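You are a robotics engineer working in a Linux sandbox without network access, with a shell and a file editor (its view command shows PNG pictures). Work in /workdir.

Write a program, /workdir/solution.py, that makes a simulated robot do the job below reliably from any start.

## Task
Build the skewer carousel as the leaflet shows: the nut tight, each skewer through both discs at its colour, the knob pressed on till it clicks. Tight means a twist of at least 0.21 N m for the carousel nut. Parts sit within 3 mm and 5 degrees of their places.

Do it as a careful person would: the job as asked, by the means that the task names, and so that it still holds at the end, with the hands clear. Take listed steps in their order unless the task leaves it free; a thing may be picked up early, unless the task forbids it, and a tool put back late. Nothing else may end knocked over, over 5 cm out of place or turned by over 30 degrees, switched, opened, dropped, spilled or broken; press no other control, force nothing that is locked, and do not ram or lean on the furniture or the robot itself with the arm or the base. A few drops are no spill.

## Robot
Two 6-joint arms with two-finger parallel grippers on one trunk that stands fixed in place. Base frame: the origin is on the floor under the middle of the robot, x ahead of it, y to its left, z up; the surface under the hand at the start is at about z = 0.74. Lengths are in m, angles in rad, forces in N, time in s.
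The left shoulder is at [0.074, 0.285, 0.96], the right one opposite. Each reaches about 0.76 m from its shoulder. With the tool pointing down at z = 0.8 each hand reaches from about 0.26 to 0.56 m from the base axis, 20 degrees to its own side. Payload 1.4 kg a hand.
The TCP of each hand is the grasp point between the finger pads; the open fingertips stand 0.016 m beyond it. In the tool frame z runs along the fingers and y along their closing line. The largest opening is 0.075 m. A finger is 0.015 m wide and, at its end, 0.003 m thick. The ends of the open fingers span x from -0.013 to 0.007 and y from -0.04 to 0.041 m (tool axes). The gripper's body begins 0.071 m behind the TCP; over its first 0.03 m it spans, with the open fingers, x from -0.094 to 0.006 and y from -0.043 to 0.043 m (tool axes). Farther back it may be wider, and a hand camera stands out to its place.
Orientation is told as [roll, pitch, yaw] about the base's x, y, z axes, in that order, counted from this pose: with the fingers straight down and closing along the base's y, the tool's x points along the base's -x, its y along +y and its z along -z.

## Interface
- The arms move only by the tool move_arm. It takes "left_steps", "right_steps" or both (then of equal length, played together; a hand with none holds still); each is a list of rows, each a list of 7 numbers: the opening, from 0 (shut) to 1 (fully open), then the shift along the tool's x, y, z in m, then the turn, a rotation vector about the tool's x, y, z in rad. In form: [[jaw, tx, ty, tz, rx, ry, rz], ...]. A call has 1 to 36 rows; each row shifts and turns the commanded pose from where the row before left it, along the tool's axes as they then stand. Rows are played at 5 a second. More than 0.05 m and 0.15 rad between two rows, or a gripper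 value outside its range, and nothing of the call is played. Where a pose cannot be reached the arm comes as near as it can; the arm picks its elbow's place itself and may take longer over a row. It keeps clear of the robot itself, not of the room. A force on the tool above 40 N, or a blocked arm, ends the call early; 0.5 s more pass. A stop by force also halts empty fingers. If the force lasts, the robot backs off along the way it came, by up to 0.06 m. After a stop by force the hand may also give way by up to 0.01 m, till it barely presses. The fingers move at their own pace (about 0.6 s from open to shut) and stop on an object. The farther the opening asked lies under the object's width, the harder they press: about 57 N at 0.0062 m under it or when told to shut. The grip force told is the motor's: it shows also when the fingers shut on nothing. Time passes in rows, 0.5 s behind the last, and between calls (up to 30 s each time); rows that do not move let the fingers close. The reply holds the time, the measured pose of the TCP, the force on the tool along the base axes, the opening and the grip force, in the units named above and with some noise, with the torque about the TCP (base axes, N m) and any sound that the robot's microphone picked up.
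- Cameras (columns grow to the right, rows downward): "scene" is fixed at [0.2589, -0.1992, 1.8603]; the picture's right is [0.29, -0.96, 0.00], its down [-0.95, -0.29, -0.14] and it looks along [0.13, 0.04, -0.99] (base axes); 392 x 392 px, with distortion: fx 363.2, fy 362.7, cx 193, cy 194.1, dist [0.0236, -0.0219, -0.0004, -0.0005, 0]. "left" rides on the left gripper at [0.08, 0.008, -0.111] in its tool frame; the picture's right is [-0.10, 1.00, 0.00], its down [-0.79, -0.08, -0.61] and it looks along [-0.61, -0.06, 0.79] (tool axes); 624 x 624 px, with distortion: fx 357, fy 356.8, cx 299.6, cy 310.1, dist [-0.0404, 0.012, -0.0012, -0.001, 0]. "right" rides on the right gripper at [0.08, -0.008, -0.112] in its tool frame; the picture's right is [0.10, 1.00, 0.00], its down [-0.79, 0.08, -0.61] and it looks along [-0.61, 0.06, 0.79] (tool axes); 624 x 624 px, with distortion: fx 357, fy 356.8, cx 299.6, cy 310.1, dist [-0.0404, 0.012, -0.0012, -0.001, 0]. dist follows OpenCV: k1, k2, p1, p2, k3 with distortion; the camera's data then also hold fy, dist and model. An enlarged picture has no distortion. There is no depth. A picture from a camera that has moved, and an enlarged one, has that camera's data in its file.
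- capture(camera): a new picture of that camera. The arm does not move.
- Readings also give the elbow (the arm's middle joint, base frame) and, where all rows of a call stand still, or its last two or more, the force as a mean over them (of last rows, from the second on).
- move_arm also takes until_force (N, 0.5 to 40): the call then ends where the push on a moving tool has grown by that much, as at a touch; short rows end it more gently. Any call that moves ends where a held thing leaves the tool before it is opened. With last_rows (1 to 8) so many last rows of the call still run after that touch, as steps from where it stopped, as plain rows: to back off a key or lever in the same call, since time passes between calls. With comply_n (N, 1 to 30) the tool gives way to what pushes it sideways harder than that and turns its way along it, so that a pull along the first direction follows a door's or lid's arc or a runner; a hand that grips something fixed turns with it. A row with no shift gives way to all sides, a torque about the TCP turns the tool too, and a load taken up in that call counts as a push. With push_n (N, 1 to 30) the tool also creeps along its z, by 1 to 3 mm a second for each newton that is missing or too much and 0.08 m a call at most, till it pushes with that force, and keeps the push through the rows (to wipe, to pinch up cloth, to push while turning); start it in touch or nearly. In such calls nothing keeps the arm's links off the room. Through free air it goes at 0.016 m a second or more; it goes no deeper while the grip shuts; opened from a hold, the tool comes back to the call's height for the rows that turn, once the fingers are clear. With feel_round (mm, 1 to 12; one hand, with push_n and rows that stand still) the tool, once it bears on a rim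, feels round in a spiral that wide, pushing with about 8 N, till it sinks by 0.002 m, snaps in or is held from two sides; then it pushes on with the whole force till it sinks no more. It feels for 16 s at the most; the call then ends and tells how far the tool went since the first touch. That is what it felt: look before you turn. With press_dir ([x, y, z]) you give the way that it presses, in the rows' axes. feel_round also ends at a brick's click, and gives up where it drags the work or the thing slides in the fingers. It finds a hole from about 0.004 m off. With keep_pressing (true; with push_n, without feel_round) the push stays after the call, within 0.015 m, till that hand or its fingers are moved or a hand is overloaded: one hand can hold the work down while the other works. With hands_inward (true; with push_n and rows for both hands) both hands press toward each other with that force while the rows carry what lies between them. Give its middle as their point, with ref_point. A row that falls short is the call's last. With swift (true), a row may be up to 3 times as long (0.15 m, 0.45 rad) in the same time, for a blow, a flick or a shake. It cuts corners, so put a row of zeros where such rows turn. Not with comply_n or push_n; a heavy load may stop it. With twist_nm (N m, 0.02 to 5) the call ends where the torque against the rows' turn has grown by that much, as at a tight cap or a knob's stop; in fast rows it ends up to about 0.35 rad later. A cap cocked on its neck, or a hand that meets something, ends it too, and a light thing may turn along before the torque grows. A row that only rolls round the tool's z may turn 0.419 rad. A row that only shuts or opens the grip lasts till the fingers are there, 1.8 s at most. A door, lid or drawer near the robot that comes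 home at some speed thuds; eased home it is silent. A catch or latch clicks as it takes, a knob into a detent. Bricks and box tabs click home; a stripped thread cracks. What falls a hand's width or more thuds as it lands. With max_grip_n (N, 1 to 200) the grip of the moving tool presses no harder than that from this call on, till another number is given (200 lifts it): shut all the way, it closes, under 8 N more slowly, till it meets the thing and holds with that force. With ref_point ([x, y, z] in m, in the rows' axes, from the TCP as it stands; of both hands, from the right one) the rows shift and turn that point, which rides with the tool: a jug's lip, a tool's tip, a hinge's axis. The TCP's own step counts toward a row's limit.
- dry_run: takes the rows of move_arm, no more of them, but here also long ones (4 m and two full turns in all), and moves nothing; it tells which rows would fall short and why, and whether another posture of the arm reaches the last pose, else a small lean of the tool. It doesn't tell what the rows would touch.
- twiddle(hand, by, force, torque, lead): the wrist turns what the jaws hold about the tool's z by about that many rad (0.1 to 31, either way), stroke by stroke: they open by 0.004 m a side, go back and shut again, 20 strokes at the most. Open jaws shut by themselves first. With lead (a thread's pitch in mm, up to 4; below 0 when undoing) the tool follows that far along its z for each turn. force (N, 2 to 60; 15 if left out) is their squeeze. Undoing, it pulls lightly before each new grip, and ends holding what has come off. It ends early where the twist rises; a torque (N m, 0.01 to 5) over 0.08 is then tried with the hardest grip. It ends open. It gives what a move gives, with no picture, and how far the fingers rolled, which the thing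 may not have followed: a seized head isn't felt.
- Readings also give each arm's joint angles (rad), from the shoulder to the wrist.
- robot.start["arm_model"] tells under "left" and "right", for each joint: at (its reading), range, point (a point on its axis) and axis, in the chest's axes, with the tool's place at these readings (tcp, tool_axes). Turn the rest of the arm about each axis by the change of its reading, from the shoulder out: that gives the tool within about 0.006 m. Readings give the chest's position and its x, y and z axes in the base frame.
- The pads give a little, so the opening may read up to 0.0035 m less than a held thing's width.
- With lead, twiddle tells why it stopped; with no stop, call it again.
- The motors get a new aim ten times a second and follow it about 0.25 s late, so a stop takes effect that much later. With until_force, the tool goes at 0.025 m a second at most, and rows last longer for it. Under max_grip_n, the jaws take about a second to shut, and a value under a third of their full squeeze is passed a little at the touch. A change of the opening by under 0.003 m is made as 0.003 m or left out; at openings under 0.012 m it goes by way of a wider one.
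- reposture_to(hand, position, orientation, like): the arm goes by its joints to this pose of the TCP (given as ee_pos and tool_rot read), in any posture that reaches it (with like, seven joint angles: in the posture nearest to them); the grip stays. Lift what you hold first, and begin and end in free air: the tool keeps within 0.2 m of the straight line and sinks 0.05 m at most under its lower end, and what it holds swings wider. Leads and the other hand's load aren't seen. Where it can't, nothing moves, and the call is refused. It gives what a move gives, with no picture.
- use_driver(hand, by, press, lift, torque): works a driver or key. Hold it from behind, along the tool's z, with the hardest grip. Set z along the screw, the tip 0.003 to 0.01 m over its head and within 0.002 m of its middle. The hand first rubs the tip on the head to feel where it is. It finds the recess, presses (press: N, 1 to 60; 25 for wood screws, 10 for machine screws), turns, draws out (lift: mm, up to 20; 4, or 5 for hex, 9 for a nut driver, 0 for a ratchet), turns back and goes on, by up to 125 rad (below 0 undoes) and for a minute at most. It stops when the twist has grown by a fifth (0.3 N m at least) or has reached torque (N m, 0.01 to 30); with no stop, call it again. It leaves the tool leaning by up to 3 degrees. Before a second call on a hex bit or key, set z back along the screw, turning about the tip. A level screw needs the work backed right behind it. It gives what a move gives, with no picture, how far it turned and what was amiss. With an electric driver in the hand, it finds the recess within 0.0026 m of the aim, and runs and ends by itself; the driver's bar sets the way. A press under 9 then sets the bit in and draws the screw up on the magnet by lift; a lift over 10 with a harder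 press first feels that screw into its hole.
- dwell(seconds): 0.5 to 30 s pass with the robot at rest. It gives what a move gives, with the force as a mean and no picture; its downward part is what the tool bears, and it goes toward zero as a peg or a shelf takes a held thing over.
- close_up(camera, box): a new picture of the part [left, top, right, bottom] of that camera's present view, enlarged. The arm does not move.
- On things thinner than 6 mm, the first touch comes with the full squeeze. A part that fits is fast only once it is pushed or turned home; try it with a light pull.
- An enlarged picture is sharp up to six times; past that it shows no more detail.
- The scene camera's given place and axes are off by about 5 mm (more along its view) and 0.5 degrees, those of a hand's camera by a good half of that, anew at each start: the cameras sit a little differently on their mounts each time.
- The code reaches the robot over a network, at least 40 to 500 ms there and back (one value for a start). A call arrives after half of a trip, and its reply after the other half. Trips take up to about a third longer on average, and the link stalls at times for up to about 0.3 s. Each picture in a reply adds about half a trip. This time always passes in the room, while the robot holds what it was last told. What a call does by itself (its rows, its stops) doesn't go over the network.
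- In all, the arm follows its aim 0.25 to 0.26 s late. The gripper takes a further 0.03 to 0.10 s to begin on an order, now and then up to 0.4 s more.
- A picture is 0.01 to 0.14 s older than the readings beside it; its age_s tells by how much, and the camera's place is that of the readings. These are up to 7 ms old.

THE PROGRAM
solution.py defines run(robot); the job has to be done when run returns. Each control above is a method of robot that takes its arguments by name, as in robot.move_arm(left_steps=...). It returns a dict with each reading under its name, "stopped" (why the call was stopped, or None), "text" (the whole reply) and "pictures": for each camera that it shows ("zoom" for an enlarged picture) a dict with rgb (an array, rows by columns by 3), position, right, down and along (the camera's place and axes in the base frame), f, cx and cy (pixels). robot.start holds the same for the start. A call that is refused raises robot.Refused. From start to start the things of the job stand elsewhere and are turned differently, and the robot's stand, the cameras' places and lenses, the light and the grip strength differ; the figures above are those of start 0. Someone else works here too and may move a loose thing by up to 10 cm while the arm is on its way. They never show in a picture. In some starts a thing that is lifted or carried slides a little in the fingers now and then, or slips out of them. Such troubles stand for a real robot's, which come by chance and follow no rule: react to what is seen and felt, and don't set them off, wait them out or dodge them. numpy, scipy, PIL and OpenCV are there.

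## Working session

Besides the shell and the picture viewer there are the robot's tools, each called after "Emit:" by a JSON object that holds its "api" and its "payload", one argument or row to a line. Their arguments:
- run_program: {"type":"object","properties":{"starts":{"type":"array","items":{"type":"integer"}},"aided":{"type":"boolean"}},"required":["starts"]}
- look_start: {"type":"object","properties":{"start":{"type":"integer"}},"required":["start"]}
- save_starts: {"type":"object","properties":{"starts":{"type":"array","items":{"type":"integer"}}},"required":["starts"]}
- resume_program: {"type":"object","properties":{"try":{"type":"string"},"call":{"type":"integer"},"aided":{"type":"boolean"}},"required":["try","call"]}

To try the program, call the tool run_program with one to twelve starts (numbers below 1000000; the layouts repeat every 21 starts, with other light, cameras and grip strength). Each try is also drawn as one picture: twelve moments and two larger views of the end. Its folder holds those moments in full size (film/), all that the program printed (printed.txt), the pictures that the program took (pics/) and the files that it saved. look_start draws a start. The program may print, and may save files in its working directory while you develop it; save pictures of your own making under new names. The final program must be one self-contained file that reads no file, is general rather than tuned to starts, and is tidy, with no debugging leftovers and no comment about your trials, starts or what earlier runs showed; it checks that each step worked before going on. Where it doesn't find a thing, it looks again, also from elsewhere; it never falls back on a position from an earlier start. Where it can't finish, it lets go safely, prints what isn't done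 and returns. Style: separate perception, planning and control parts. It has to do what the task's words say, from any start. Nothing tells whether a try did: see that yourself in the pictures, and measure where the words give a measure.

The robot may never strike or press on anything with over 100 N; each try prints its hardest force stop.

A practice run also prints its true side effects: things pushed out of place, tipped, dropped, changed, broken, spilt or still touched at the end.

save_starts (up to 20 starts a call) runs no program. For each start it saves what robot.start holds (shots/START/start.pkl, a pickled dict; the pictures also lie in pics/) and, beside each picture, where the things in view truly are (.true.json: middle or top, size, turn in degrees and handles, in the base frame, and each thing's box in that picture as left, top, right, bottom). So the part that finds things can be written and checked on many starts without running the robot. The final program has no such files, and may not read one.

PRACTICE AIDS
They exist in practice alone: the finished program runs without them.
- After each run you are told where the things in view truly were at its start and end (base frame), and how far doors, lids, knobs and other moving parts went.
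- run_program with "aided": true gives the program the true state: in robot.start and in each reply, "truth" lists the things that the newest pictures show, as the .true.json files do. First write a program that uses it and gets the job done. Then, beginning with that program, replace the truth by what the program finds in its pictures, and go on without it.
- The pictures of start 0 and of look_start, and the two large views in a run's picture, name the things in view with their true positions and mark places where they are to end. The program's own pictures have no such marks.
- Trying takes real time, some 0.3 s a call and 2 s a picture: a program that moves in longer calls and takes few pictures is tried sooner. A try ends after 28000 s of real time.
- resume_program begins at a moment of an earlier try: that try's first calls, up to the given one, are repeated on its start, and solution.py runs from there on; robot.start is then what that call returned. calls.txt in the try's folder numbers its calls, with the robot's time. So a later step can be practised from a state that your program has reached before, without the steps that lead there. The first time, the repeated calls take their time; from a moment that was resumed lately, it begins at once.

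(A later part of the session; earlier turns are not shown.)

```bash
cd /workdir; cat src/e_map.py src/j_scout.py dev/dbg.py dev/build.py
```

```text
# ======================================================================================
# Perception: the map of things, and the errors of the arms, estimated together
# ======================================================================================

def read_pose(reply, side):
    return pose(Rotation.from_euler('xyz', reply[side + '_tool_rot']).as_matrix() @ FINGERS_DOWN,
                reply[side + '_ee_pos'])


class Calibration:
    """What the readings of one arm miss: offset, sag and play of each joint, and the camera's seat."""

    SIGMAS = np.repeat([1.5 * DEG, 0.04, 0.12 * DEG, 3 * MM, 0.5 * DEG], [6, 6, 6, 3, 3])
    HAND_MIDDLE = (-0.04, 0, -0.1)

    def __init__(self, start, side):
        self.linkage = Linkage(start, side)
        self.view = Picture(start['pictures'][side])
        self.mount = inverse(read_pose(start, side)) @ self.view.camera
        self.errors = np.zeros(24)

    @property
    def lens(self):
        """The camera's pose in the tool frame."""
        return self.mount @ twist(self.errors[18:])

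    def terms(self, q, sense):
        T, points, axes = self.linkage.frames(q)
        lever = (axes * np.cross(apply(T, self.HAND_MIDDLE) - points, -UP)).sum(1)
        return np.hstack([np.eye(6), np.diag(lever), np.diag(sense)])

    def correction(self, q, sense):
        """What to add to the joints' readings; sense tells which way each joint last moved."""
        return self.terms(q, sense) @ self.errors[:18]

    def camera(self, q, sense):
        """The camera's pose, and how each error moves it (in its own axes)."""
        terms = self.terms(q, sense)
        T, points, axes = self.linkage.frames(q + terms @ self.errors[:18])
        C = T @ self.lens
        rates = np.c_[np.cross(axes, C[:3, 3] - points) @ C[:3, :3], axes @ C[:3, :3]].T
        return C, np.c_[rates @ terms, np.eye(6)]


class Thing:
    """A part at a pose. level: the height it is known to stand upright on. riders: parts set on it."""

    def __init__(self, part, T=np.eye(4), level=None):
        self.part, self.shape, self.T, self.level = part, part.shown, T, level
        self.sightings, self.riders = [], []
        self.memory = T, spread(0.1, 1.0)

    def bodies(self):
        return [(self.part, self.T)] + [(part, self.T @ T) for part, T in self.riders]

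    def set_riders(self, riders):
        """Once the square bar is covered, the black disc's holes show how the whole is turned."""
        self.riders, self.shape = riders, self.part.shown
        for part, T in riders:
            if part not in SKEWERS:
                self.shape = self.shape.topped(part.shape, T[2, 3], part is BLACK_DISC is not riders[-1][0])

    def priors(self):
        if self.level is None:
            return [self.memory]
        standing = upright([*self.T[:2, 3], self.level], yaw_of(self.T))
        return [self.memory, (standing, spread([1e3, 1e3, 0.3 * MM], 0.15 * DEG, 1e3))]


class Sighting:
    """A thing's fitted pose in a picture of a hand's camera."""

    def __init__(self, picture, fit, shape):
        self.side, self.q, self.sense, self.T = picture.side, picture.q, picture.sense, fit.T
        ray = np.r_[inverse(fit.T)[:3, 3], 0, 0, 0]
        size = max(shape.radius, shape.height / 2)
        self.covariance = fit.covariance + np.outer(ray, ray) * (0.08 * MM / size) ** 2


class Map:
    """Least squares over the errors of both arms (24 each) and the pose of each thing.

    fixtures: the boards and the rack, as (solid, pose). floor: the height under which something may be
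    that has not been found yet.
    """

    COLUMNS = {'left': slice(0, 24), 'right': slice(24, 48)}
    JOINT_NOISE = 0.08 * DEG

    def __init__(self, start):
        self.calibrations = {side: Calibration(start, side) for side in self.COLUMNS}
        self.things, self.fixtures, self.floor = [], [], TABLE
        self.known = np.diag(np.tile(Calibration.SIGMAS, 2) ** -2.0)
        self.known_pull = np.zeros(48)

    @property
    def errors(self):
        return np.concatenate([c.errors for c in self.calibrations.values()])

    def bodies(self, skip=None, fixtures=True):
        return self.fixtures * fixtures + [body for thing in self.things if thing is not skip for body in thing.bodies()]

    def distance(self, points, fixtures=True, skip=None):
        """Distance of points from the nearest thing or fixture."""
        distances = [body.distance(apply(inverse(T), points)) for body, T in self.bodies(skip, fixtures)]
        return np.min(distances + [np.ones(np.shape(points)[:-1])], 0)

    def compare(self, thing, sighting):
        """Miss of the sighting, its rates of change, and the share of it that the arm's model can't tell."""
        camera, rates = self.calibrations[sighting.side].camera(sighting.q, sighting.sense)
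        expected = inverse(camera) @ thing.T
        rates = carry(expected) @ rates
        J = np.c_[np.zeros((6, 48)), np.eye(6)]
        J[:, self.COLUMNS[sighting.side]] = -rates
        noise = rates[:, :6] @ rates[:, :6].T * self.JOINT_NOISE ** 2
        return difference(sighting.T, expected), J, noise + np.linalg.inv(spread(0.3 * MM, 0.1 * DEG))

    def equations(self, thing):
        """The thing's normal equations for the arms' errors alone, and how its pose follows from them."""
        H, g = np.zeros((54, 54)), np.zeros(54)
        for anchor, information in thing.priors():
            H[48:, 48:] += information
            g[48:] += information @ difference(anchor, thing.T)
        for sighting in thing.sightings:
            miss, J, noise = self.compare(thing, sighting)
            W = np.linalg.inv(noise + sighting.covariance)
            W /= 1 + miss @ W @ miss / 30
            H += J.T @ W @ J
            g += J.T @ W @ miss
        follow = np.linalg.solve(H[48:, 48:], np.c_[H[48:, :48], g[48:]])
        reduced = np.c_[H[:48, :48], g[:48]] - H[:48, 48:] @ follow
        return reduced[:, :48], reduced[:, 48], follow

    def solve(self, rounds=3):
        things = [t for t in self.things if t.sightings]
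        for _ in range(rounds):
            blocks = [self.equations(t) for t in things]
            H = self.known + sum(b[0] for b in blocks)
            step = -np.linalg.solve(H, self.known @ self.errors - self.known_pull + sum(b[1] for b in blocks))
            for side, columns in self.COLUMNS.items():
                self.calibrations[side].errors += step[columns]
            for thing, (_, _, follow) in zip(things, blocks):
                thing.T = thing.T @ twist(-follow @ np.r_[step, 1])

    def learn_seat(self, side, fit):
        """Takes in where the camera saw its own fingers."""
        lens = self.calibrations[side].lens
        J = np.zeros((6, 48))
        J[:, self.COLUMNS[side]][:, 18:] = -carry(inverse(lens))
        W = np.linalg.inv(fit.covariance + np.linalg.inv(spread(0.4 * MM, 1.0 * DEG)))
        self.known += J.T @ W @ J
        self.known_pull += J.T @ W @ (J @ self.errors - difference(fit.T, inverse(lens)))

    def loosen(self, thing, T=None, shift_sigma=0.1, turn_sigma=1.0):
        """The thing may have moved: its sightings stay only as what they tell about the arms."""
        H, g, _ = self.equations(thing)
        self.known += H
        self.known_pull += H @ self.errors - g
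        thing.T = thing.T if T is None else T
        thing.sightings, thing.memory = [], (thing.T, spread(shift_sigma, turn_sigma))

    def remove(self, thing):
        self.loosen(thing)
        self.things.remove(thing)

    def as_seen(self, thing):
        """The thing's pose with the arm's momentary error put on it, for a move from where it was last seen."""
        sighting = thing.sightings[-1]
        miss, _, noise = self.compare(thing, sighting)
        return thing.T @ twist(-noise @ np.linalg.solve(noise + sighting.covariance, miss))


# ======================================================================================
# Control: moving the cameras to find things
# ======================================================================================

class Scout:
    """Finds the missing things of the job and enters them in the map."""

    ROUNDS, HINTS_TRIED = 3, 4

    def __init__(self, world, eyes, hands, foot):
        self.world, self.eyes, self.hands, self.foot = world, eyes, hands, foot
        self.missing, self.glances, self.views, self.tried, self.rounds = [], [], None, [], 0

    def take_stock(self):
        lacking = list(KIT)
        for part in ([thing.part for thing in self.world.things] + [part for part, _ in self.foot.riders]
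                     + [hand.load for hand in self.hands]):
            if part in lacking:
                lacking.remove(part)
        self.missing = [self.foot] * (self.foot not in self.world.things) + [Thing(part) for part in lacking]

    def face(self, target, bearing, hands=None, distance=0.21):
        """Brings the camera that suits best before a point, and returns its hand."""
        choices = [(*hand.planner.viewpoint(target, bearing, hand.reading('finger_gap'), distance), hand)
                   for hand in hands or [hand for hand in self.hands if hand.load is None]]
        T, _, hand = min(choices, key=lambda c: c[1] + 10 * norm(target - c[2].linkage.base))
        if T is None:
            raise Trouble('no viewpoint')
        hand.travel(T)
        return hand

    def look_around(self):
        self.glances, self.views, self.tried = [], None, []
        for hand in sorted(self.hands, key=lambda hand: -gap(hand.pose, hand.planner.rest())):
            for T in hand.planner.outlooks(self.rounds):
                hand.travel(T)
                self.glances.append(self.eyes.glance(hand))
        self.rounds += 1

    def overviews(self):
        if self.views is None:
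            self.views = [Overview(picture, self.eyes.camera(picture)) for picture in self.glances]
        return self.views

    def hints(self, thing):
        """Poses at which the thing may be; a foot that carries things shows by the topmost flat one."""
        top, level = thing.part, TABLE if thing.part is FOOT else BOARD - 2 * MM
        for rider, T in thing.riders:
            top, level = (rider, TABLE + T[2, 3]) if rider.flat else (top, level)
        poses = likely_places(top, self.overviews(), level)
        return [upright([*T[:2, 3], TABLE], yaw_of(thing.T)) if thing.part is FOOT else T for T in poses]

    def examine(self, kin, hint):
        """Looks from two sides at a place. Returns which of the kindred things is there, with its views."""
        part = kin[0].part
        slack = 0.035 if part.flat else 0.012 if part in SKEWERS else 0.018
        distance = 0.19 + 1.1 * part.shape.radius + 0.3 * part.shape.height
        poses = {thing: rest_poses(thing.part, hint) for thing in kin}
        hand = self.face(apply(hint, part.middle), -32 * DEG, distance=distance)
        first = self.eyes.picture(hand, np.vstack([apply(T, part.points) for T in poses[kin[0]]]), slack)
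        trials = [(thing, fit) for thing in kin for fit in self.eyes.recognise(first, thing, poses[thing], slack)[:3]]
        debug(self.eyes, [first], *max(((t.shape.plain(), f, 'first ' + t.part.name) for t, f in trials), key=lambda x: x[1].score))  # DEBUG
        trials = [(thing, fit, self.eyes.camera(first) @ fit.T) for thing, fit in trials if fit.score > Eyes.SEEN]
        if not trials:
            return None, []
        thing, _, T = max(trials, key=lambda trial: trial[1].merit)
        self.face(apply(T, thing.part.middle), 32 * DEG, [hand], distance)
        second = self.eyes.picture(hand, apply(T, thing.part.points), 0.7 * slack)
        keep('examine', part.name, hint, [first, second], self.eyes)  # DEBUG
        pairs = [(thing, fit, self.eyes.recognise(second, thing, [T], 0.7 * slack)[0]) for thing, fit, T in trials]
        thing, *fits = max(pairs, key=lambda pair: pair[1].merit * pair[2].merit)
        print('   pairs', ' | '.join('%s %d %.2f %.2f' % (t.part.name, tilt_of(self.eyes.camera(first) @ a.T) / DEG, a.score, b.score) for t, a, b in pairs))  # DEBUG
        views = list(zip((first, second), fits))
        return (thing, views) if self.eyes.believable(thing, views) else (None, [])

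    def enter(self, thing, views):
        fits = self.eyes.turned(thing, views)
        thing.T = self.eyes.camera(views[0][0]) @ fits[0].T
        thing.memory = thing.T, spread(0.1, 1.0)
        self.world.things.append(thing)
        self.missing.remove(thing)
        for (picture, _), fit in zip(views, fits):
            self.eyes.note(thing, picture, fit)
            debug(self.eyes, [picture], thing.shape, fit, 'found ' + thing.part.name)  # DEBUG

    def study(self, thing):
        """More views of a large thing, which also tell the arms' errors."""
        hand = next(hand for hand in self.hands if hand.side == thing.sightings[-1].side)
        views = [(hand, 0)] + [(hand.partner, a) for a in (0, -32, 32) if thing.part is FOOT]
        for hand, bearing in views:
            self.face(apply(thing.T, thing.part.middle), bearing * DEG, [hand], 0.3 if thing.part is FOOT else 0.22)
            self.eyes.look(hand, thing, 0.035, thing.part.detail if bearing == 0 else ())
        self.views = None

    def search(self, thing):
        """Tries the likeliest places that the latest glances show."""
        part, count = thing.part, 0
        others = [other for pair in LOOK_ALIKES if part in pair for other in pair if other is not part]
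        kin = [thing] + [next((t for t in self.missing if t.part is other), Thing(other)) for other in others]
        for hint in self.hints(thing):
            core = apply(hint, part.core)
            taken = self.world.distance(core, fixtures=False) < min(0.6 * part.shape.radius, 10 * MM)
            if taken or any(other is part and norm(core - spot) < 12 * MM for other, spot in self.tried):
                continue
            self.tried.append((part, core))
            found, views = self.examine(kin, hint)
            if found in self.missing:
                self.enter(found, views)
            count += 1
            if found is thing or count == self.HINTS_TRIED:
                return

    def find(self, wanted):
        """Searches for all that is missing, and again from elsewhere while one of the wanted parts is."""
        self.take_stock()
        try:
            for _ in range(self.ROUNDS):
                if not any(thing.part in wanted for thing in self.missing):
                    break
                for k, thing in enumerate(list(self.missing)):
                    self.world.floor = BOARD + 5 * MM + max([t.shape.height for t in self.missing] + [0.04])
                    if k == 0:
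                        self.look_around()
                    if thing in self.missing:
                        self.search(thing)
                        if thing.part.flat and thing not in self.missing:
                            self.study(thing)
        finally:
            self.world.floor = TABLE
        if not self.world.fixtures:
            racked = [thing for thing in self.world.things if thing.part in SKEWERS and tilt_of(thing.T) < 0.2]
            self.world.fixtures = find_boards(self.overviews()) + ([rack_under(racked)] if len(racked) > 1 else [])

    def need(self, part):
        """The things of this kind that stand about; searches if the map has none."""
        if not any(thing.part is part for thing in self.world.things):
            self.find([part])
        things = [thing for thing in self.world.things if thing.part is part]
        if not things:
            raise Trouble(f'no {part.name} is to be seen')
        return things
import sys,pickle,os,time,traceback,builtins; sys.path.insert(0,'/workdir/dev')
from viz import *
np.set_printoptions(precision=1,suppress=True,linewidth=200)
_n=[0]; _seen={}; _t0=time.time(); _log=[None]; STOP_AT=None; MAX_FAILS=12; _fails=[0]
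def print(*a):
    if __name__=='__main__' and not os.path.exists('solution.py') or os.getcwd()=='/workdir': return builtins.print(*a)
    if _log[0] is None: _log[0]=open('log.txt','w')
    builtins.print(*a,file=_log[0],flush=True)
def truths(L,name): return [t for t in L if name.split()[-1] in t['name'] and name.split()[0] in t['name']]
def debug(eyes,pictures,shape,fit,label,change=None):
    picture=pictures[0]; _n[0]+=1; W=eyes.camera(picture)@fit.T; mid=apply(W,[0,0,shape.height/2]); s=''
    T=truths(picture.truth,label.split(' ',1)[1])
    if T:
        t=min(T,key=lambda t:norm(mid-t['centre'])); s='err %s yaw %.1f true tilt %d'%((mid-t['centre'])*1000,wrap(yaw_of(W)/DEG-t['yaw'],90),t['tilt'])
    else: s='at %s'%(mid*1000)
    if change is not None: s+=' change %s %s'%(change[:3]*1000,change[3:]/DEG)
    print('  [%d c%d %s] %s %.2f tilt %.1f %s'%(_n[0],getattr(eyes.robot,'n',0),picture.side[0],label,fit.score,tilt_of(W)/DEG,s))
    ims=[]
    for picture in pictures:
        im=bright(picture.rgb); scr=[(b,inverse(eyes.world.calibrations[picture.side].lens)) for b in hand_blocks(picture.opening)]
        draw(im,Outline(picture,shape,fit.T,scr,pitch=11).pixels); ims.append(im)
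    im=ims[0]
    if len(ims)>1: im[:260,-260:]=cv2.resize(ims[1],(260,260),interpolation=cv2.INTER_AREA)
    cv2.putText(im,'%d %s %.2f'%(_n[0],label,fit.score),(5,615),0,.9,(0,255,255),2)
    os.makedirs('dbg',exist_ok=True); cv2.imwrite('dbg/%03d.jpg'%_n[0],im)
    if not label.startswith(('first','found')): pickle.dump((label,shape.__dict__,fit.T,[{k:v for k,v in slim(p,eyes).items() if k not in('clear',)}|{'rgb':cv2.imencode('.jpg',p.rgb,[1,96])[1]} for p in pictures]),open('dbg/%03d.pkl'%_n[0],'wb'))
def trace(hand,label,goal):
    p=apply(hand.pose,PAD)-apply(goal,PAD); r=hand.reply
    print('    c%d %s %s off %s rot %.1f F %s Mz %.2f gap %.1f%s'%(hand.robot.n,hand.side[0],label,p*1000,norm(difference(goal,hand.pose)[3:])/DEG,np.array(hand.reading('ft_force')),hand.reading('ft_torque')[2],hand.reading('finger_gap')*1000,' STOP' if r['stopped'] else ''))
def progress(job,name):
    print('DONE',job.done,name,'call',job.robot.n,'t=%.0f real %.0f'%(job.hands[0].reply['clock'],time.time()-_t0))
    if job.done==1: pickle.dump(([slim(p,job.eyes) for p in job.scout.glances],list(_seen.values())),open('glances.pkl','wb'))
    job.scout.glances=[]; job.scout.views=None
    checkpoint(job.robot,job.done,job)
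    if job.done==STOP_AT: raise Stop
class Stop(Exception): pass
def failed(job):
    print('   at call',job.robot.n,' < '.join(f.name for f in traceback.extract_tb(sys.exc_info()[2])[::-1])); _fails[0]+=1
    if _fails[0]>=MAX_FAILS: raise Stop
def slim(p,eyes):
    d={k:v for k,v in p.__dict__.items() if k not in('_tones','partner','load')}; d['guess']=eyes.camera(p); d['lens']=eyes.world.calibrations[p.side].lens; return d
def keep(kind,name,hint,pictures,eyes):
    if name in('knob','nut'): os.makedirs('keep',exist_ok=True); pickle.dump((name,hint,[slim(p,eyes) for p in pictures]),open('keep/%s_%03d.pkl'%(kind,_n[0]),'wb'))
class Counted:
    def __init__(s,robot,n=0): s._r=robot; s.n=n; s.start=robot.start; s.Refused=robot.Refused
    def __getattr__(s,name):
        f=getattr(s._r,name)
        def call(**kw):
            s.n+=1; r=f(**kw)
            for t in r.get('truth',[]): _seen[t['name'] if 'skewer' not in t['name'] or 'disc' in t['name'] else (t['name'],round(t['centre'][0],2))]=t
            if r.get('heard'): print('   HEARD',r['heard'],'at call',s.n,'t=%.0f'%r['clock'])
            L=[l for l in r.get('text','').split('\n') if l and not l.startswith(('left_','right_','left joints','right joints','chest','clock','truth','heard')) and 'as was asked' not in l and 'torque grew' not in l]
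            if L and name not in('close_up','capture'): print('   TEXT call',s.n,' | '.join(L)[:300])
            return r
        return call
def _named(): return {v.name:v for v in globals().values() if isinstance(v,Part)}
def checkpoint(robot,name,state):
    class P(pickle.Pickler):
        def persistent_id(s,o):
            if isinstance(o,Counted): return ('robot',)
            if isinstance(o,Part): return ('part',o.name)
            if isinstance(o,Overview): return ('none',)
            if isinstance(o,Shape):
                for p in _named().values():
                    if p.shape is o: return ('shape',p.name)
                    if p.shown is o: return ('shown',p.name)
            if isinstance(o,type) and globals().get(o.__name__) is o: return ('class',o.__name__)
        def reducer_override(s,o):
            if isinstance(o,Picture): o._tones={}
            return NotImplemented
    for h in state.hands: h.reply={k:v for k,v in h.reply.items() if k!='pictures'}
    P(open('cp_%s.pkl'%name,'wb')).dump((robot.n,state))
def restore(robot,run,name):
    robot=Counted(robot) if robot else None
    class U(pickle.Unpickler):
        def persistent_load(s,p): return robot if p[0]=='robot' else None if p[0]=='none' else _named()[p[1]] if p[0]=='part' else getattr(_named()[p[1]],p[0]) if p[0] in('shape','shown') else globals()[p[1]]
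    n,state=U(open(rundir(run)+'/cp_%s.pkl'%name,'rb')).load()
    if robot: robot.n=n
    state.foot.set_riders(state.foot.riders)
    return state
RESUME=None
def run(robot):
    job=restore(robot,*RESUME) if RESUME else Job(Counted(robot))
    try: job.run()
    except Stop: print('STOPPED')
    except Exception: print(traceback.format_exc())
    builtins.print('steps done',job.done,'fails',_fails[0],'calls',job.robot.n,'real %.0f'%(time.time()-_t0))
import sys,glob,os,re
s=''.join(open(f).read() for f in sorted(glob.glob('/workdir/src/[a-z]_*.py')))
if sys.argv[1:]==['final']: s=''.join(l for l in s.splitlines(True) if '# DEBUG' not in l)
else: s+='\n\n'+open('/workdir/dev/dbg.py').read()+'\n'+'\n'.join(sys.argv[1:])+'\n'
compile(s,'s','exec'); open('/workdir/solution.py','w').write(s)
```

```bash
cd /workdir; cat src/c_fit.py src/f_search.py
```

```text
# ======================================================================================
# Perception: outlines of shapes, and fitting them to pictures
# ======================================================================================

class Shape:
    """A body of revolution about z, with further edges.

    profile: (radius, height, flags) rows from the bottom up; 'e' marks a circular edge, 'c' a circle that
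    shows only as part of the contour, 's' a wall (up to the next row) whose silhouette shows.
    lines: straight edges. spots: level circles (x, y, z, radius). bar: a square bar, as (half width,
    height) rows.
    """

    def __init__(self, profile, lines=(), spots=(), bar=()):
        rows = [(r * MM, z * MM, flags) for r, z, flags in profile]
        pairs = list(zip(rows, rows[1:]))
        self.circles = [(0, 0, z, r) for r, z, flags in rows if 'e' in flags]
        self.circles += [tuple(np.array(s) * MM) for s in spots]
        self.walls = [(a[0], a[1], b[0], b[1]) for a, b in pairs if 's' in a[2]]
        self.skin = np.array([(a[0], a[1], b[0], b[1]) for a, b in pairs])
        self.bends = [(a, b, c) for a, b, c in zip(rows, rows[1:], rows[2:]) if 'c' in b[2]]
        self.lines = [np.array(l, float) * MM for l in lines]
        self.bar = [(w * MM, z * MM) for w, z in bar]
        self.radius = max(r for r, _, _ in rows)
        self.height = max(z for _, z, _ in rows)

    def plain(self):
        """This shape without the edges that depend on how it is turned about its axis."""
        bare = copy.copy(self)
        bare.circles, bare.lines, bare.bar = [c for c in self.circles if c[0] == c[1] == 0], [], []
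        return bare

    def marks(self):
        """Only the edges that show how this shape is turned about its axis."""
        marks = copy.copy(self)
        marks.circles, marks.walls, marks.bends = [c for c in self.circles if c[0] or c[1]], [], []
        return marks

    def topped(self, other, height, spots=False):
        """This shape with another one set on its axis at that height."""
        both, h = copy.copy(self), height
        both.circles = self.circles + [(x, y, z + h, r) for x, y, z, r in other.circles if spots or x == y == 0]
        both.walls = self.walls + [(r0, z0 + h, r1, z1 + h) for r0, z0, r1, z1 in other.walls]
        both.skin = np.vstack([self.skin, other.skin + [0, h, 0, h]])
        both.bends = self.bends + [[(r, z + h, f) for r, z, f in bend] for bend in other.bends]
        both.height = max(self.height, other.height + h)
        return both

    def segments(self, eye):
        """Straight edges and silhouettes as seen from eye."""
        found = list(self.lines)
        rho, towards = math.hypot(eye[0], eye[1]), heading(eye)
        for r0, z0, r1, z1 in self.walls:
            r_at_eye = r0 + (r1 - r0) * (eye[2] - z0) / (z1 - z0)
            if abs(r_at_eye) < rho:
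                for side in (-1, 1):
                    a = towards + side * math.acos(r_at_eye / rho)
                    c, s = math.cos(a), math.sin(a)
                    found.append(np.array([[r0 * c, r0 * s, z0], [r1 * c, r1 * s, z1]]))
        for (w0, z0), (w1, z1) in zip(self.bar, self.bar[1:]):
            w_at_eye = w0 + (w1 - w0) * (eye[2] - z0) / (z1 - z0)
            for sx, sy in ((1, 1), (-1, 1), (-1, -1), (1, -1)):
                if max(sx * eye[0], sy * eye[1]) > w_at_eye:
                    found.append(np.array([[sx * w0, sy * w0, z0], [sx * w1, sy * w1, z1]]))
                nx, ny = (sx + sy) / 2, (sy - sx) / 2
                if nx * eye[0] + ny * eye[1] > w_at_eye:
                    found.append(np.array([[sx * w1, sy * w1, z1], [sy * w1, -sx * w1, z1]]))
        return found

    def outline(self, eye, spacing):
        """Points on all edges, and their tangents."""
        points, tangents = [np.zeros((0, 3))], [np.zeros((0, 3))]
        for x, y, z, r in self.circles:
            a = np.linspace(0, 2 * math.pi, max(10, int(2 * math.pi * r / spacing)), endpoint=False)
            points.append(np.stack([x + r * np.cos(a), y + r * np.sin(a), z + 0 * a], 1))
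            tangents.append(np.stack([-np.sin(a), np.cos(a), 0 * a], 1))
        for (r0, z0, _), (r, z, _), (r1, z1, _) in self.bends:
            a = np.linspace(0, 2 * math.pi, max(10, int(2 * math.pi * r / spacing)), endpoint=False)
            out, above = eye[0] * np.cos(a) + eye[1] * np.sin(a) - r, eye[2] - z
            a = a[((z - z0) * out > (r - r0) * above) != ((z1 - z) * out > (r1 - r) * above)]
            points.append(np.stack([r * np.cos(a), r * np.sin(a), z + 0 * a], 1))
            tangents.append(np.stack([-np.sin(a), np.cos(a), 0 * a], 1))
        for a, b in self.segments(eye):
            n = max(2, int(norm(b - a) / spacing))
            points.append(a + (b - a) * ((np.arange(n) + 0.75) / (n + 0.5))[:, None])
            tangents.append(np.tile(unit(b - a), (n, 1)))
        return np.concatenate(points), np.concatenate(tangents)

    def hides(self, points, eye):
        """Which of the points the body hides from eye."""
        ray = eye - points
        length = norm(ray, axis=1)[:, None]
        ray = ray / length
        x, y, z = (points[:, i:i + 1] for i in range(3))
        dx, dy, dz = (ray[:, i:i + 1] for i in range(3))
        r0, z0, r1, z1 = self.skin.T
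        level = np.abs(z1 - z0) < 1e-7
        slope = (r1 - r0) / np.where(level, 1, z1 - z0)
        r = r0 + slope * (z - z0)
        a, b = dx * dx + dy * dy - (slope * dz) ** 2, x * dx + y * dy - r * slope * dz
        c = x * x + y * y - r * r
        with np.errstate(invalid='ignore', divide='ignore'):
            t = (z0 - z) / dz
            reach = np.hypot(x + t * dx, y + t * dy)
            hit = level & (t > MM) & (t < length) & ((reach - r0) * (reach - r1) < 0)
            for sign in (-1, 1):
                t = (-b + sign * np.sqrt(b * b - a * c)) / a
                hit |= ~level & (t > MM) & (t < length) & ((z + t * dz - z0) * (z + t * dz - z1) < 0)
        return hit.any(1)


class Block:
    """A convex body given by its corners."""

    def __init__(self, corners):
        self.corners = np.array(corners, float)
        self.planes = np.unique(ConvexHull(self.corners).equations.round(7), axis=0)

    def distance(self, points):
        return (points @ self.planes[:, :3].T + self.planes[:, 3]).max(-1)

    def hides(self, points, eye):
        start = points @ self.planes[:, :3].T + self.planes[:, 3]
        rate = (eye - points) @ self.planes[:, :3].T
        t = -start / np.where(np.abs(rate) < 1e-12, 1e-12, rate)
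        enter = np.where(rate < 0, t, 0).max(1)
        leave = np.where(rate < 0, 1, t).min(1)
        return enter < leave


class Picture:
    """An undistorted picture with its pinhole camera, and the camera's pose as the robot reads it."""

    def __init__(self, data):
        self.rgb = data['rgb']
        self.f, self.centre = float(data['f']), np.array([data['cx'], data['cy']], float)
        u, _, v = np.linalg.svd(np.array([data['right'], data['down'], data['along']], float).T)
        self.camera = pose(u @ v, data['position'])
        self.size = np.array(self.rgb.shape[1::-1])
        self.matrix = np.array([[self.f, 0, self.centre[0]], [0, self.f, self.centre[1]], [0, 0, 1]])
        self.clear = np.ones(self.rgb.shape[:2], np.uint8)
        self._tones = {}

    def tones(self, blur):
        """The picture on a logarithmic scale, so that edges in shade count as edges in light do."""
        if blur not in self._tones:
            smooth = cv2.GaussianBlur(self.rgb.astype(np.float32), (0, 0), blur)
            self._tones[blur] = np.log(smooth + 16)
        return self._tones[blur]

    def project(self, X):
        X = np.asarray(X, float)
        return X[..., :2] / np.maximum(X[..., 2:], 1e-6) * self.f + self.centre

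    def ray(self, pixel):
        xy = (np.asarray(pixel, float) - self.centre) / self.f
        return unit(np.concatenate([xy, np.ones_like(xy[..., :1])], -1))

    def inside(self, pixels, margin=0):
        return ((pixels >= margin) & (pixels <= self.size - 1 - margin)).all(-1)

    def tones_at(self, X):
        pixels = np.float32(self.project(X)).reshape(1, -1, 2)
        return cv2.remap(self.tones(2.0), pixels, None, cv2.INTER_LINEAR, borderMode=cv2.BORDER_REPLICATE)[0]


def hidden(X, screens):
    """Which camera-frame points lie behind one of the screens, given as (body, pose in the camera)."""
    covered = np.zeros(len(X), bool)
    for body, T in screens:
        back = inverse(T)
        covered |= body.hides(apply(back, X), back[:3, 3])
    return covered


class Outline:
    """The visible edge points of a shape at pose T (camera frame) in a picture."""

    def __init__(self, picture, shape, T, screens=(), pitch=7.0):
        eye = inverse(T)[:3, 3]
        distance = norm(eye - [0, 0, shape.height / 2])
        P, D = shape.outline(eye, pitch * distance / picture.f)
        X = apply(T, P)
        keep = (X[:, 2] > 0.02) & picture.inside(picture.project(X), 4)
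        keep[keep] = ~(shape.hides(P[keep], eye) | hidden(X[keep], screens))
        self.points, X, D = P[keep], X[keep], D[keep] @ T[:3, :3].T
        self.pixels = picture.project(X)
        slant = X[:, :2] / X[:, 2:]
        along = D[:, :2] - slant * D[:, 2:]
        self.weight = np.clip(norm(along, axis=1), 0.15, 1.0)
        self.tangent = unit(along)
        self.normal = self.tangent[:, ::-1] * [-1, 1]
        rate = np.c_[self.normal, -(self.normal * slant).sum(1)] * (picture.f / X[:, 2:]) @ T[:3, :3]
        self.jacobian = np.c_[rate, np.cross(self.points, rate)]

    def responses(self, picture, reach):
        """Offsets along the normals, and how clearly the picture has an edge at each of them."""
        stride = max(1.0, reach / 16)
        steps = np.arange(-int(reach / stride) - 2, int(reach / stride) + 3) * stride
        tones = picture.tones(round(max(1.0, 0.8 * stride), 1))
        lanes = []
        for lane in (-2.5, 0.0, 2.5):
            at = (self.pixels + lane * self.tangent)[:, None] + steps[:, None] * self.normal[:, None]
            lanes.append(cv2.remap(tones, at.astype(np.float32), None, cv2.INTER_LINEAR,
                                   borderMode=cv2.BORDER_REPLICATE))
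        mean = sum(lanes) / 3
        across = norm(mean[:, 2:] - mean[:, :-2], axis=2) / (2 * stride)
        along = norm(lanes[2] - lanes[0], axis=2)[:, 1:-1] / 5
        low, mid, high = across[:, :-2], across[:, 1:-1], across[:, 2:]
        peak = (mid >= low) & (mid > high)
        offsets = steps[2:-2] + stride * np.where(peak, (high - low) / (2 * (2 * mid - low - high) + 1e-9), 0)
        grain = 2.5 * np.median(along) + 0.004 / stride
        clarity = peak * mid ** 2 / (mid ** 2 + grain ** 2 + (3 * along[:, 1:-1]) ** 2)
        return offsets, clarity ** 2


class Fit:
    """A fitted pose (camera frame), the share of the outline that lies on edges, and its covariance.
    The merit also counts how long that outline is."""

    def __init__(self, T, score, covariance=None, length=0.0):
        self.T, self.score, self.covariance = T, score, covariance
        self.merit = score * length ** 0.4


def spread(shift_sigma, tilt_sigma, yaw_sigma=None):
    """Information matrix of a guess with these uncertainties, in the shape's own axes."""
    shifts = np.broadcast_to(shift_sigma, 3)
    return np.diag(np.r_[shifts, tilt_sigma, tilt_sigma, yaw_sigma or tilt_sigma] ** -2.0)


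def fit_shape(pictures, shape, T, information, screens=(), reaches=(12, 6, 3), guess=None):
    """Moves the pose until the shape's outline lies on the edges of pictures taken from one place."""
    guess = T if guess is None else guess
    score, normal = 0.0, information
    for reach in reaches:
        outlines = [(p, Outline(p, shape, T, screens)) for p in pictures]
        outlines = [(o, *o.responses(p, reach)) for p, o in outlines if len(o.points)]
        if sum(len(o.points) for o, _, _ in outlines) < 12:
            return Fit(T, 0.0)
        J = np.concatenate([o.jacobian for o, _, _ in outlines])
        weight = np.concatenate([o.weight for o, _, _ in outlines])
        offsets, clarity = (np.concatenate([o[i] for o in outlines]) for i in (1, 2))
        away, d = difference(guess, T), np.zeros(6)
        for sigma in np.geomspace(max(0.55 * reach, 1.2), max(0.2 * reach, 0.9), 6):
            miss = offsets - (J @ d)[:, None]
            match = clarity * np.exp(-0.5 * (miss / sigma) ** 2)
            w = weight / (match.sum(1) + 0.15) / (2 * sigma) ** 2
            normal = J.T @ (J * (w * match.sum(1))[:, None]) + information
            d = d + np.linalg.solve(normal, J.T @ (w * (match * miss).sum(1)) - information @ (away + d))
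        miss = offsets - (J @ d)[:, None]
        score = float(np.average((clarity * np.exp(-0.5 * (miss / 1.5) ** 2)).max(1), weights=weight))
        T = T @ twist(d)
    return Fit(T, score, np.linalg.inv(normal), weight.sum())


class EdgeMap:
    """A small copy of a picture that tells, for each of several directions, where such edges run."""

    DIRECTIONS = 12

    def __init__(self, picture, scale, reach):
        self.scale, self.reach = scale, int(reach / scale) + 1
        small, clear = self.shrink(picture.tones(1.0)), self.shrink(picture.clear) > 0.99
        gx, gy = (cv2.Scharr(small, -1, *d) / 32 for d in ((1, 0), (0, 1)))
        xx, yy, xy = (gx * gx).sum(2), (gy * gy).sum(2), (gx * gy).sum(2)
        energy = xx + yy
        clarity = clear * energy / (energy + 6 * np.median(energy[clear]) + 0.015 ** 2)
        slope = 0.5 * np.arctan2(2 * xy, xx - yy)
        self.layers = []
        for k in range(self.DIRECTIONS):
            match = (clarity * np.cos(slope - k * math.pi / self.DIRECTIONS) ** 12).astype(np.float32)
            match = cv2.GaussianBlur(cv2.dilate(match, np.ones((2, 2))), (0, 0), 0.8)
            self.layers.append(self.pad(match - 0.5 * cv2.blur(match, (15, 15))))

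    def shrink(self, image):
        return cv2.resize(np.float32(image), None, fx=1 / self.scale, fy=1 / self.scale, interpolation=cv2.INTER_AREA)

    def pad(self, layer):
        return np.pad(layer, (self.reach, self.reach + 2))

    def means(self, layers, pixels, weights=None):
        """Mean of what the layers hold at the pixels, for every shift of them within reach."""
        n, weights = 2 * self.reach + 1, np.ones(len(pixels)) if weights is None else weights
        total = np.zeros((n, n), np.float32)
        for layer, (u, v), w in zip(layers, (pixels / self.scale + 0.5).astype(int), weights):
            total += np.float32(w) * layer[v:v + n, u:u + n]
        return total / max(np.sum(weights), 1e-6)

    def scores(self, outline):
        angles = np.arctan2(outline.normal[:, 1], outline.normal[:, 0])
        directions = np.rint(angles / math.pi * self.DIRECTIONS).astype(int) % self.DIRECTIONS
        return self.means([self.layers[k] for k in directions], outline.pixels, outline.weight)

    def peaks(self, scores, count):
        """The best scores, each with its shift in the picture."""
        for _ in range(count):
            v, u = np.unravel_index(scores.argmax(), scores.shape)
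            yield float(scores[v, u]), (np.array([u, v]) - self.reach) * self.scale
            scores[max(0, v - 4):v + 5, max(0, u - 4):u + 5] = -1


def search_shape(pictures, shape, guesses, slack, information, screens=(), tries=4):
    """Fits of the shape, best first, near the guessed poses; slack is how far aside it may lie."""
    picture = pictures[0]
    middle = np.array([0, 0, shape.height / 2])
    pixels_per_metre = picture.f / norm(apply(guesses[0], middle))
    scale = float(np.clip(pixels_per_metre * shape.radius / 22, 1.5, 4.0))
    edges, starts = EdgeMap(picture, scale, slack * pixels_per_metre), []
    for T in guesses:
        outline = Outline(picture, shape, T, screens, pitch=3.5 * scale)
        if len(outline.points) >= 10:
            at = picture.project(apply(T, middle))
            length = outline.weight.sum() ** 0.4
            starts += [(score * length, pose(turn_onto(picture.ray(at), picture.ray(at + step))) @ T)
                       for score, step in edges.peaks(edges.scores(outline), 2)]
    starts.sort(key=lambda s: -s[0])
    reaches = (4 * scale, 2.5 * scale, 1.5 * scale + 1, 3)
    fits = [fit_shape(pictures, shape, T, information, screens, reaches) for _, T in starts[:tries]]
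    return sorted(fits, key=lambda f: -f.merit) or [Fit(guesses[0], 0.0)]


# ======================================================================================
# Perception: where on the table a part may be
# ======================================================================================

WORK_AREA = np.array([(0.18, -0.56), (0.74, 0.64)])
GRAIN = 1.25 * MM


def ramp(value, low, high):
    return np.clip((value - low) / (high - low), 0, 1)


def materials(tones, sample):
    """For each material, how much these tones look like it; sample holds the tones of a whole view."""
    warmth = sample[:, 0] - sample[:, 2]
    low, high = np.percentile(warmth, (10, 40))
    cast = tones - np.median((sample - sample[:, 1:2])[(warmth >= low) & (warmth <= high)], 0)
    red, yellow = cast[..., 0] - cast[..., 1], cast[..., 1] - cast[..., 2]
    rest, found = 1.0, {}
    for name, share in (('red', ramp(red - 0.3 * yellow, 0.3, 0.5)),
                        ('green', ramp(0.3 * yellow - red, 0.25, 0.4) * ramp(red, -0.05, -0.15)),
                        ('brass', ramp(yellow - 1.2 * red, 0.15, 0.3)),
                        ('wood', ramp(red + yellow, 0.25, 0.45)),
                        ('black', ramp(tones[..., 1] - np.percentile(sample[:, 1], 75), -0.35, -0.6)),
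                        ('pale', 1.0)):
        found[name] = rest * share
        rest = rest - found[name]
    found['steel'] = found['pale'] + 0.5 * found['black'] + 0.7 * found['wood']
    return found


def resting(part, R, xy, level):
    """The pose of a part that is turned by R and touches the level, with its core over a point."""
    return pose(R, [*(xy - (R @ part.core)[:2]), level - (part.points @ R[2]).min()])


def attitudes(tilts, spacing):
    """Turns that tilt an upright thing by these angles, in directions about spacing apart (degrees)."""
    counts = [max(1, round(360 * math.sin(tilt * DEG) / spacing)) for tilt in tilts]
    return [turn(axis) for tilt, count in zip(tilts, counts) for axis in ring(tilt * DEG, 0, count)]


class Overview(Picture):
    """What a picture shows of the work area, laid level: x runs up and y to the left."""

    CORNERS = WORK_AREA + [[-0.08], [0.12]]
    CELL = 0.08

    def __init__(self, picture, camera):
        eye = camera[:3, 3]
        (near, right), (far, left) = self.CORNERS
        size = round((left - right) / GRAIN), round((far - near) / GRAIN)
        super().__init__(dict(rgb=np.zeros(size[::-1] + (3,), np.uint8), f=(eye[2] - BOARD) / GRAIN,
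                              cx=(left - eye[1]) / GRAIN, cy=(far - eye[0]) / GRAIN,
                              position=eye, right=(0, -1, 0), down=(-1, 0, 0), along=(0, 0, -1)))
        rays = self.ray(np.stack(np.meshgrid(*map(np.arange, size)), -1))
        source = np.float32(picture.project(rays @ self.camera[:3, :3].T @ camera[:3, :3])).clip(-9, 9999)
        self.rgb = cv2.remap(picture.rgb, source, None, cv2.INTER_LINEAR, borderMode=cv2.BORDER_REPLICATE)
        self.clear = cv2.remap(picture.clear, source, None, cv2.INTER_NEAREST) * (rays[..., 2] > 0.5)
        tones = picture.tones(1.0)
        self.materials = {name: cv2.remap(np.float32(share), source, None, cv2.INTER_LINEAR) * self.clear
                          for name, share in materials(tones, tones[picture.clear > 0]).items()}
        self.edges = EdgeMap(self, 1.0, 0.55 * self.CELL / GRAIN)
        self.layers = {name: self.edges.pad(share) for name, share in self.materials.items()}

    def share(self, material, X):
        """How much of these points is of the material, for every shift of them within reach."""
        pixels = self.project(X)
        return self.edges.means(itertools.repeat(self.layers[material]), pixels[self.inside(pixels, 1)])

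    def hints(self, part, R, cell, level):
        """Poses, all turned by R, at which edges and colour suit the part; each with a score."""
        shape, found = part.shape.plain(), []
        margin = int(0.55 * (self.CELL - cell) / GRAIN)
        window = np.pad(np.ones((2 * (self.edges.reach - margin) + 1,) * 2), margin)
        for xy in itertools.product(*(np.arange(low + cell / 2, high, cell) for low, high in WORK_AREA.T)):
            T = inverse(self.camera) @ resting(part, R, xy, level)
            flesh = apply(T, part.flesh)
            share = self.share(part.material, flesh) * window
            if share.max() < 0.5 or not self.inside(self.project(flesh)).all():
                continue
            scores = self.edges.scores(Outline(self, shape, T, pitch=3.5))
            if part.material != 'steel':
                scores += 0.4 * (share - self.share(part.material, flesh + 1.6 * (flesh - flesh.mean(0))))
            elif not part.flat:
                hole, rim = (apply(T, ring(radius, shape.height, 8)) for radius in (3 * MM, 12 * MM))
                scores += 0.4 * (self.share('black', hole) - self.share('black', rim) if R[2, 2] > 0.9 else 0.5)
            found += [(score, self.camera @ shift(*step * flesh[:, 2].mean() / self.f) @ T)
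                      for score, step in self.edges.peaks(scores * ramp(share, 0.3, 0.7), 3) if score > 0.25]
        return found


def likely_places(part, overviews, level):
    """Poses at which the part may be, first those that several views agree on."""
    choices = [(np.eye(3), Overview.CELL)]
    if part.shape.height > 3 * part.shape.radius:
        lying = attitudes([90], 15)[:12] if part is LONG_SPACER else attitudes([90], 60)
        choices = [(np.eye(3), 0.03)] + [(R, Overview.CELL) for R in lying]
    hints = [(score, k, T) for k, view in enumerate(overviews) for R, cell in choices
             for score, T in view.hints(part, R, cell, level)]
    if not hints:
        return []
    scores, views, poses = map(np.array, zip(*sorted(hints, key=lambda hint: -hint[0])[:1500]))
    cores = poses[:, :3, :3] @ part.core + poses[:, :3, 3]
    near = norm(cores[:, None] - cores, axis=2) < 10 * MM + 0.3 * part.shape.radius
    support = sum((near * scores * (views == k)).max(1) ** 2 for k in set(views))
    places = []
    for k in np.argsort(-scores - 0.4 * np.sqrt(support)):
        if not near[k, places].any():
            places.append(k)
    return poses[places]


def find_boards(overviews):
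    """The wooden boards, each as a slab and its pose."""
    wood, table = (sum(view.materials[name] for view in overviews) for name in ('wood', 'pale'))
    mask = cv2.morphologyEx(np.uint8(wood > table + 0.1), cv2.MORPH_OPEN, np.ones((7, 7)))
    found = []
    for contour in cv2.findContours(mask, cv2.RETR_EXTERNAL, cv2.CHAIN_APPROX_SIMPLE)[0]:
        (u, v), (width, length), angle = cv2.minAreaRect(contour)
        if min(width, length) * GRAIN > 0.15:
            found.append((slab(length * GRAIN, width * GRAIN, BOARD - TABLE),
                          upright([*(Overview.CORNERS[1] - np.array([v, u]) * GRAIN), TABLE], -angle * DEG)))
    return found


def rack_under(skewers):
    """The rack, as a slab and its pose, from the skewers that stand in it."""
    tips = np.array([thing.T[:2, 3] for thing in skewers])
    along = np.linalg.svd(tips - tips.mean(0))[2][0]
    reach = (tips - tips.mean(0)) @ along
    middle = tips.mean(0) + along * (reach.max() + reach.min()) / 2
    return slab(np.ptp(reach) + 2 * RACK_END, RACK_WIDTH, RACK_HEIGHT), upright([*middle, BOARD], heading(along))


def rest_poses(part, hint):
    """The poses in which a part may rest where it is hinted at."""
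    if part.flat or (part.shape.height > 3 * part.shape.radius and tilt_of(hint) < 0.1):
        return [hint]
    tilts = (0, 22, 45, 68, 90, 112, 135, 158, 180)[:5 if len(part.turns) == 8 else 9]
    turns = attitudes([90], 10) if part.shape.height > 3 * part.shape.radius else attitudes(tilts, 25)
    return [resting(part, R, apply(hint, part.core)[:2], BOARD - 4 * MM) for R in turns]
```

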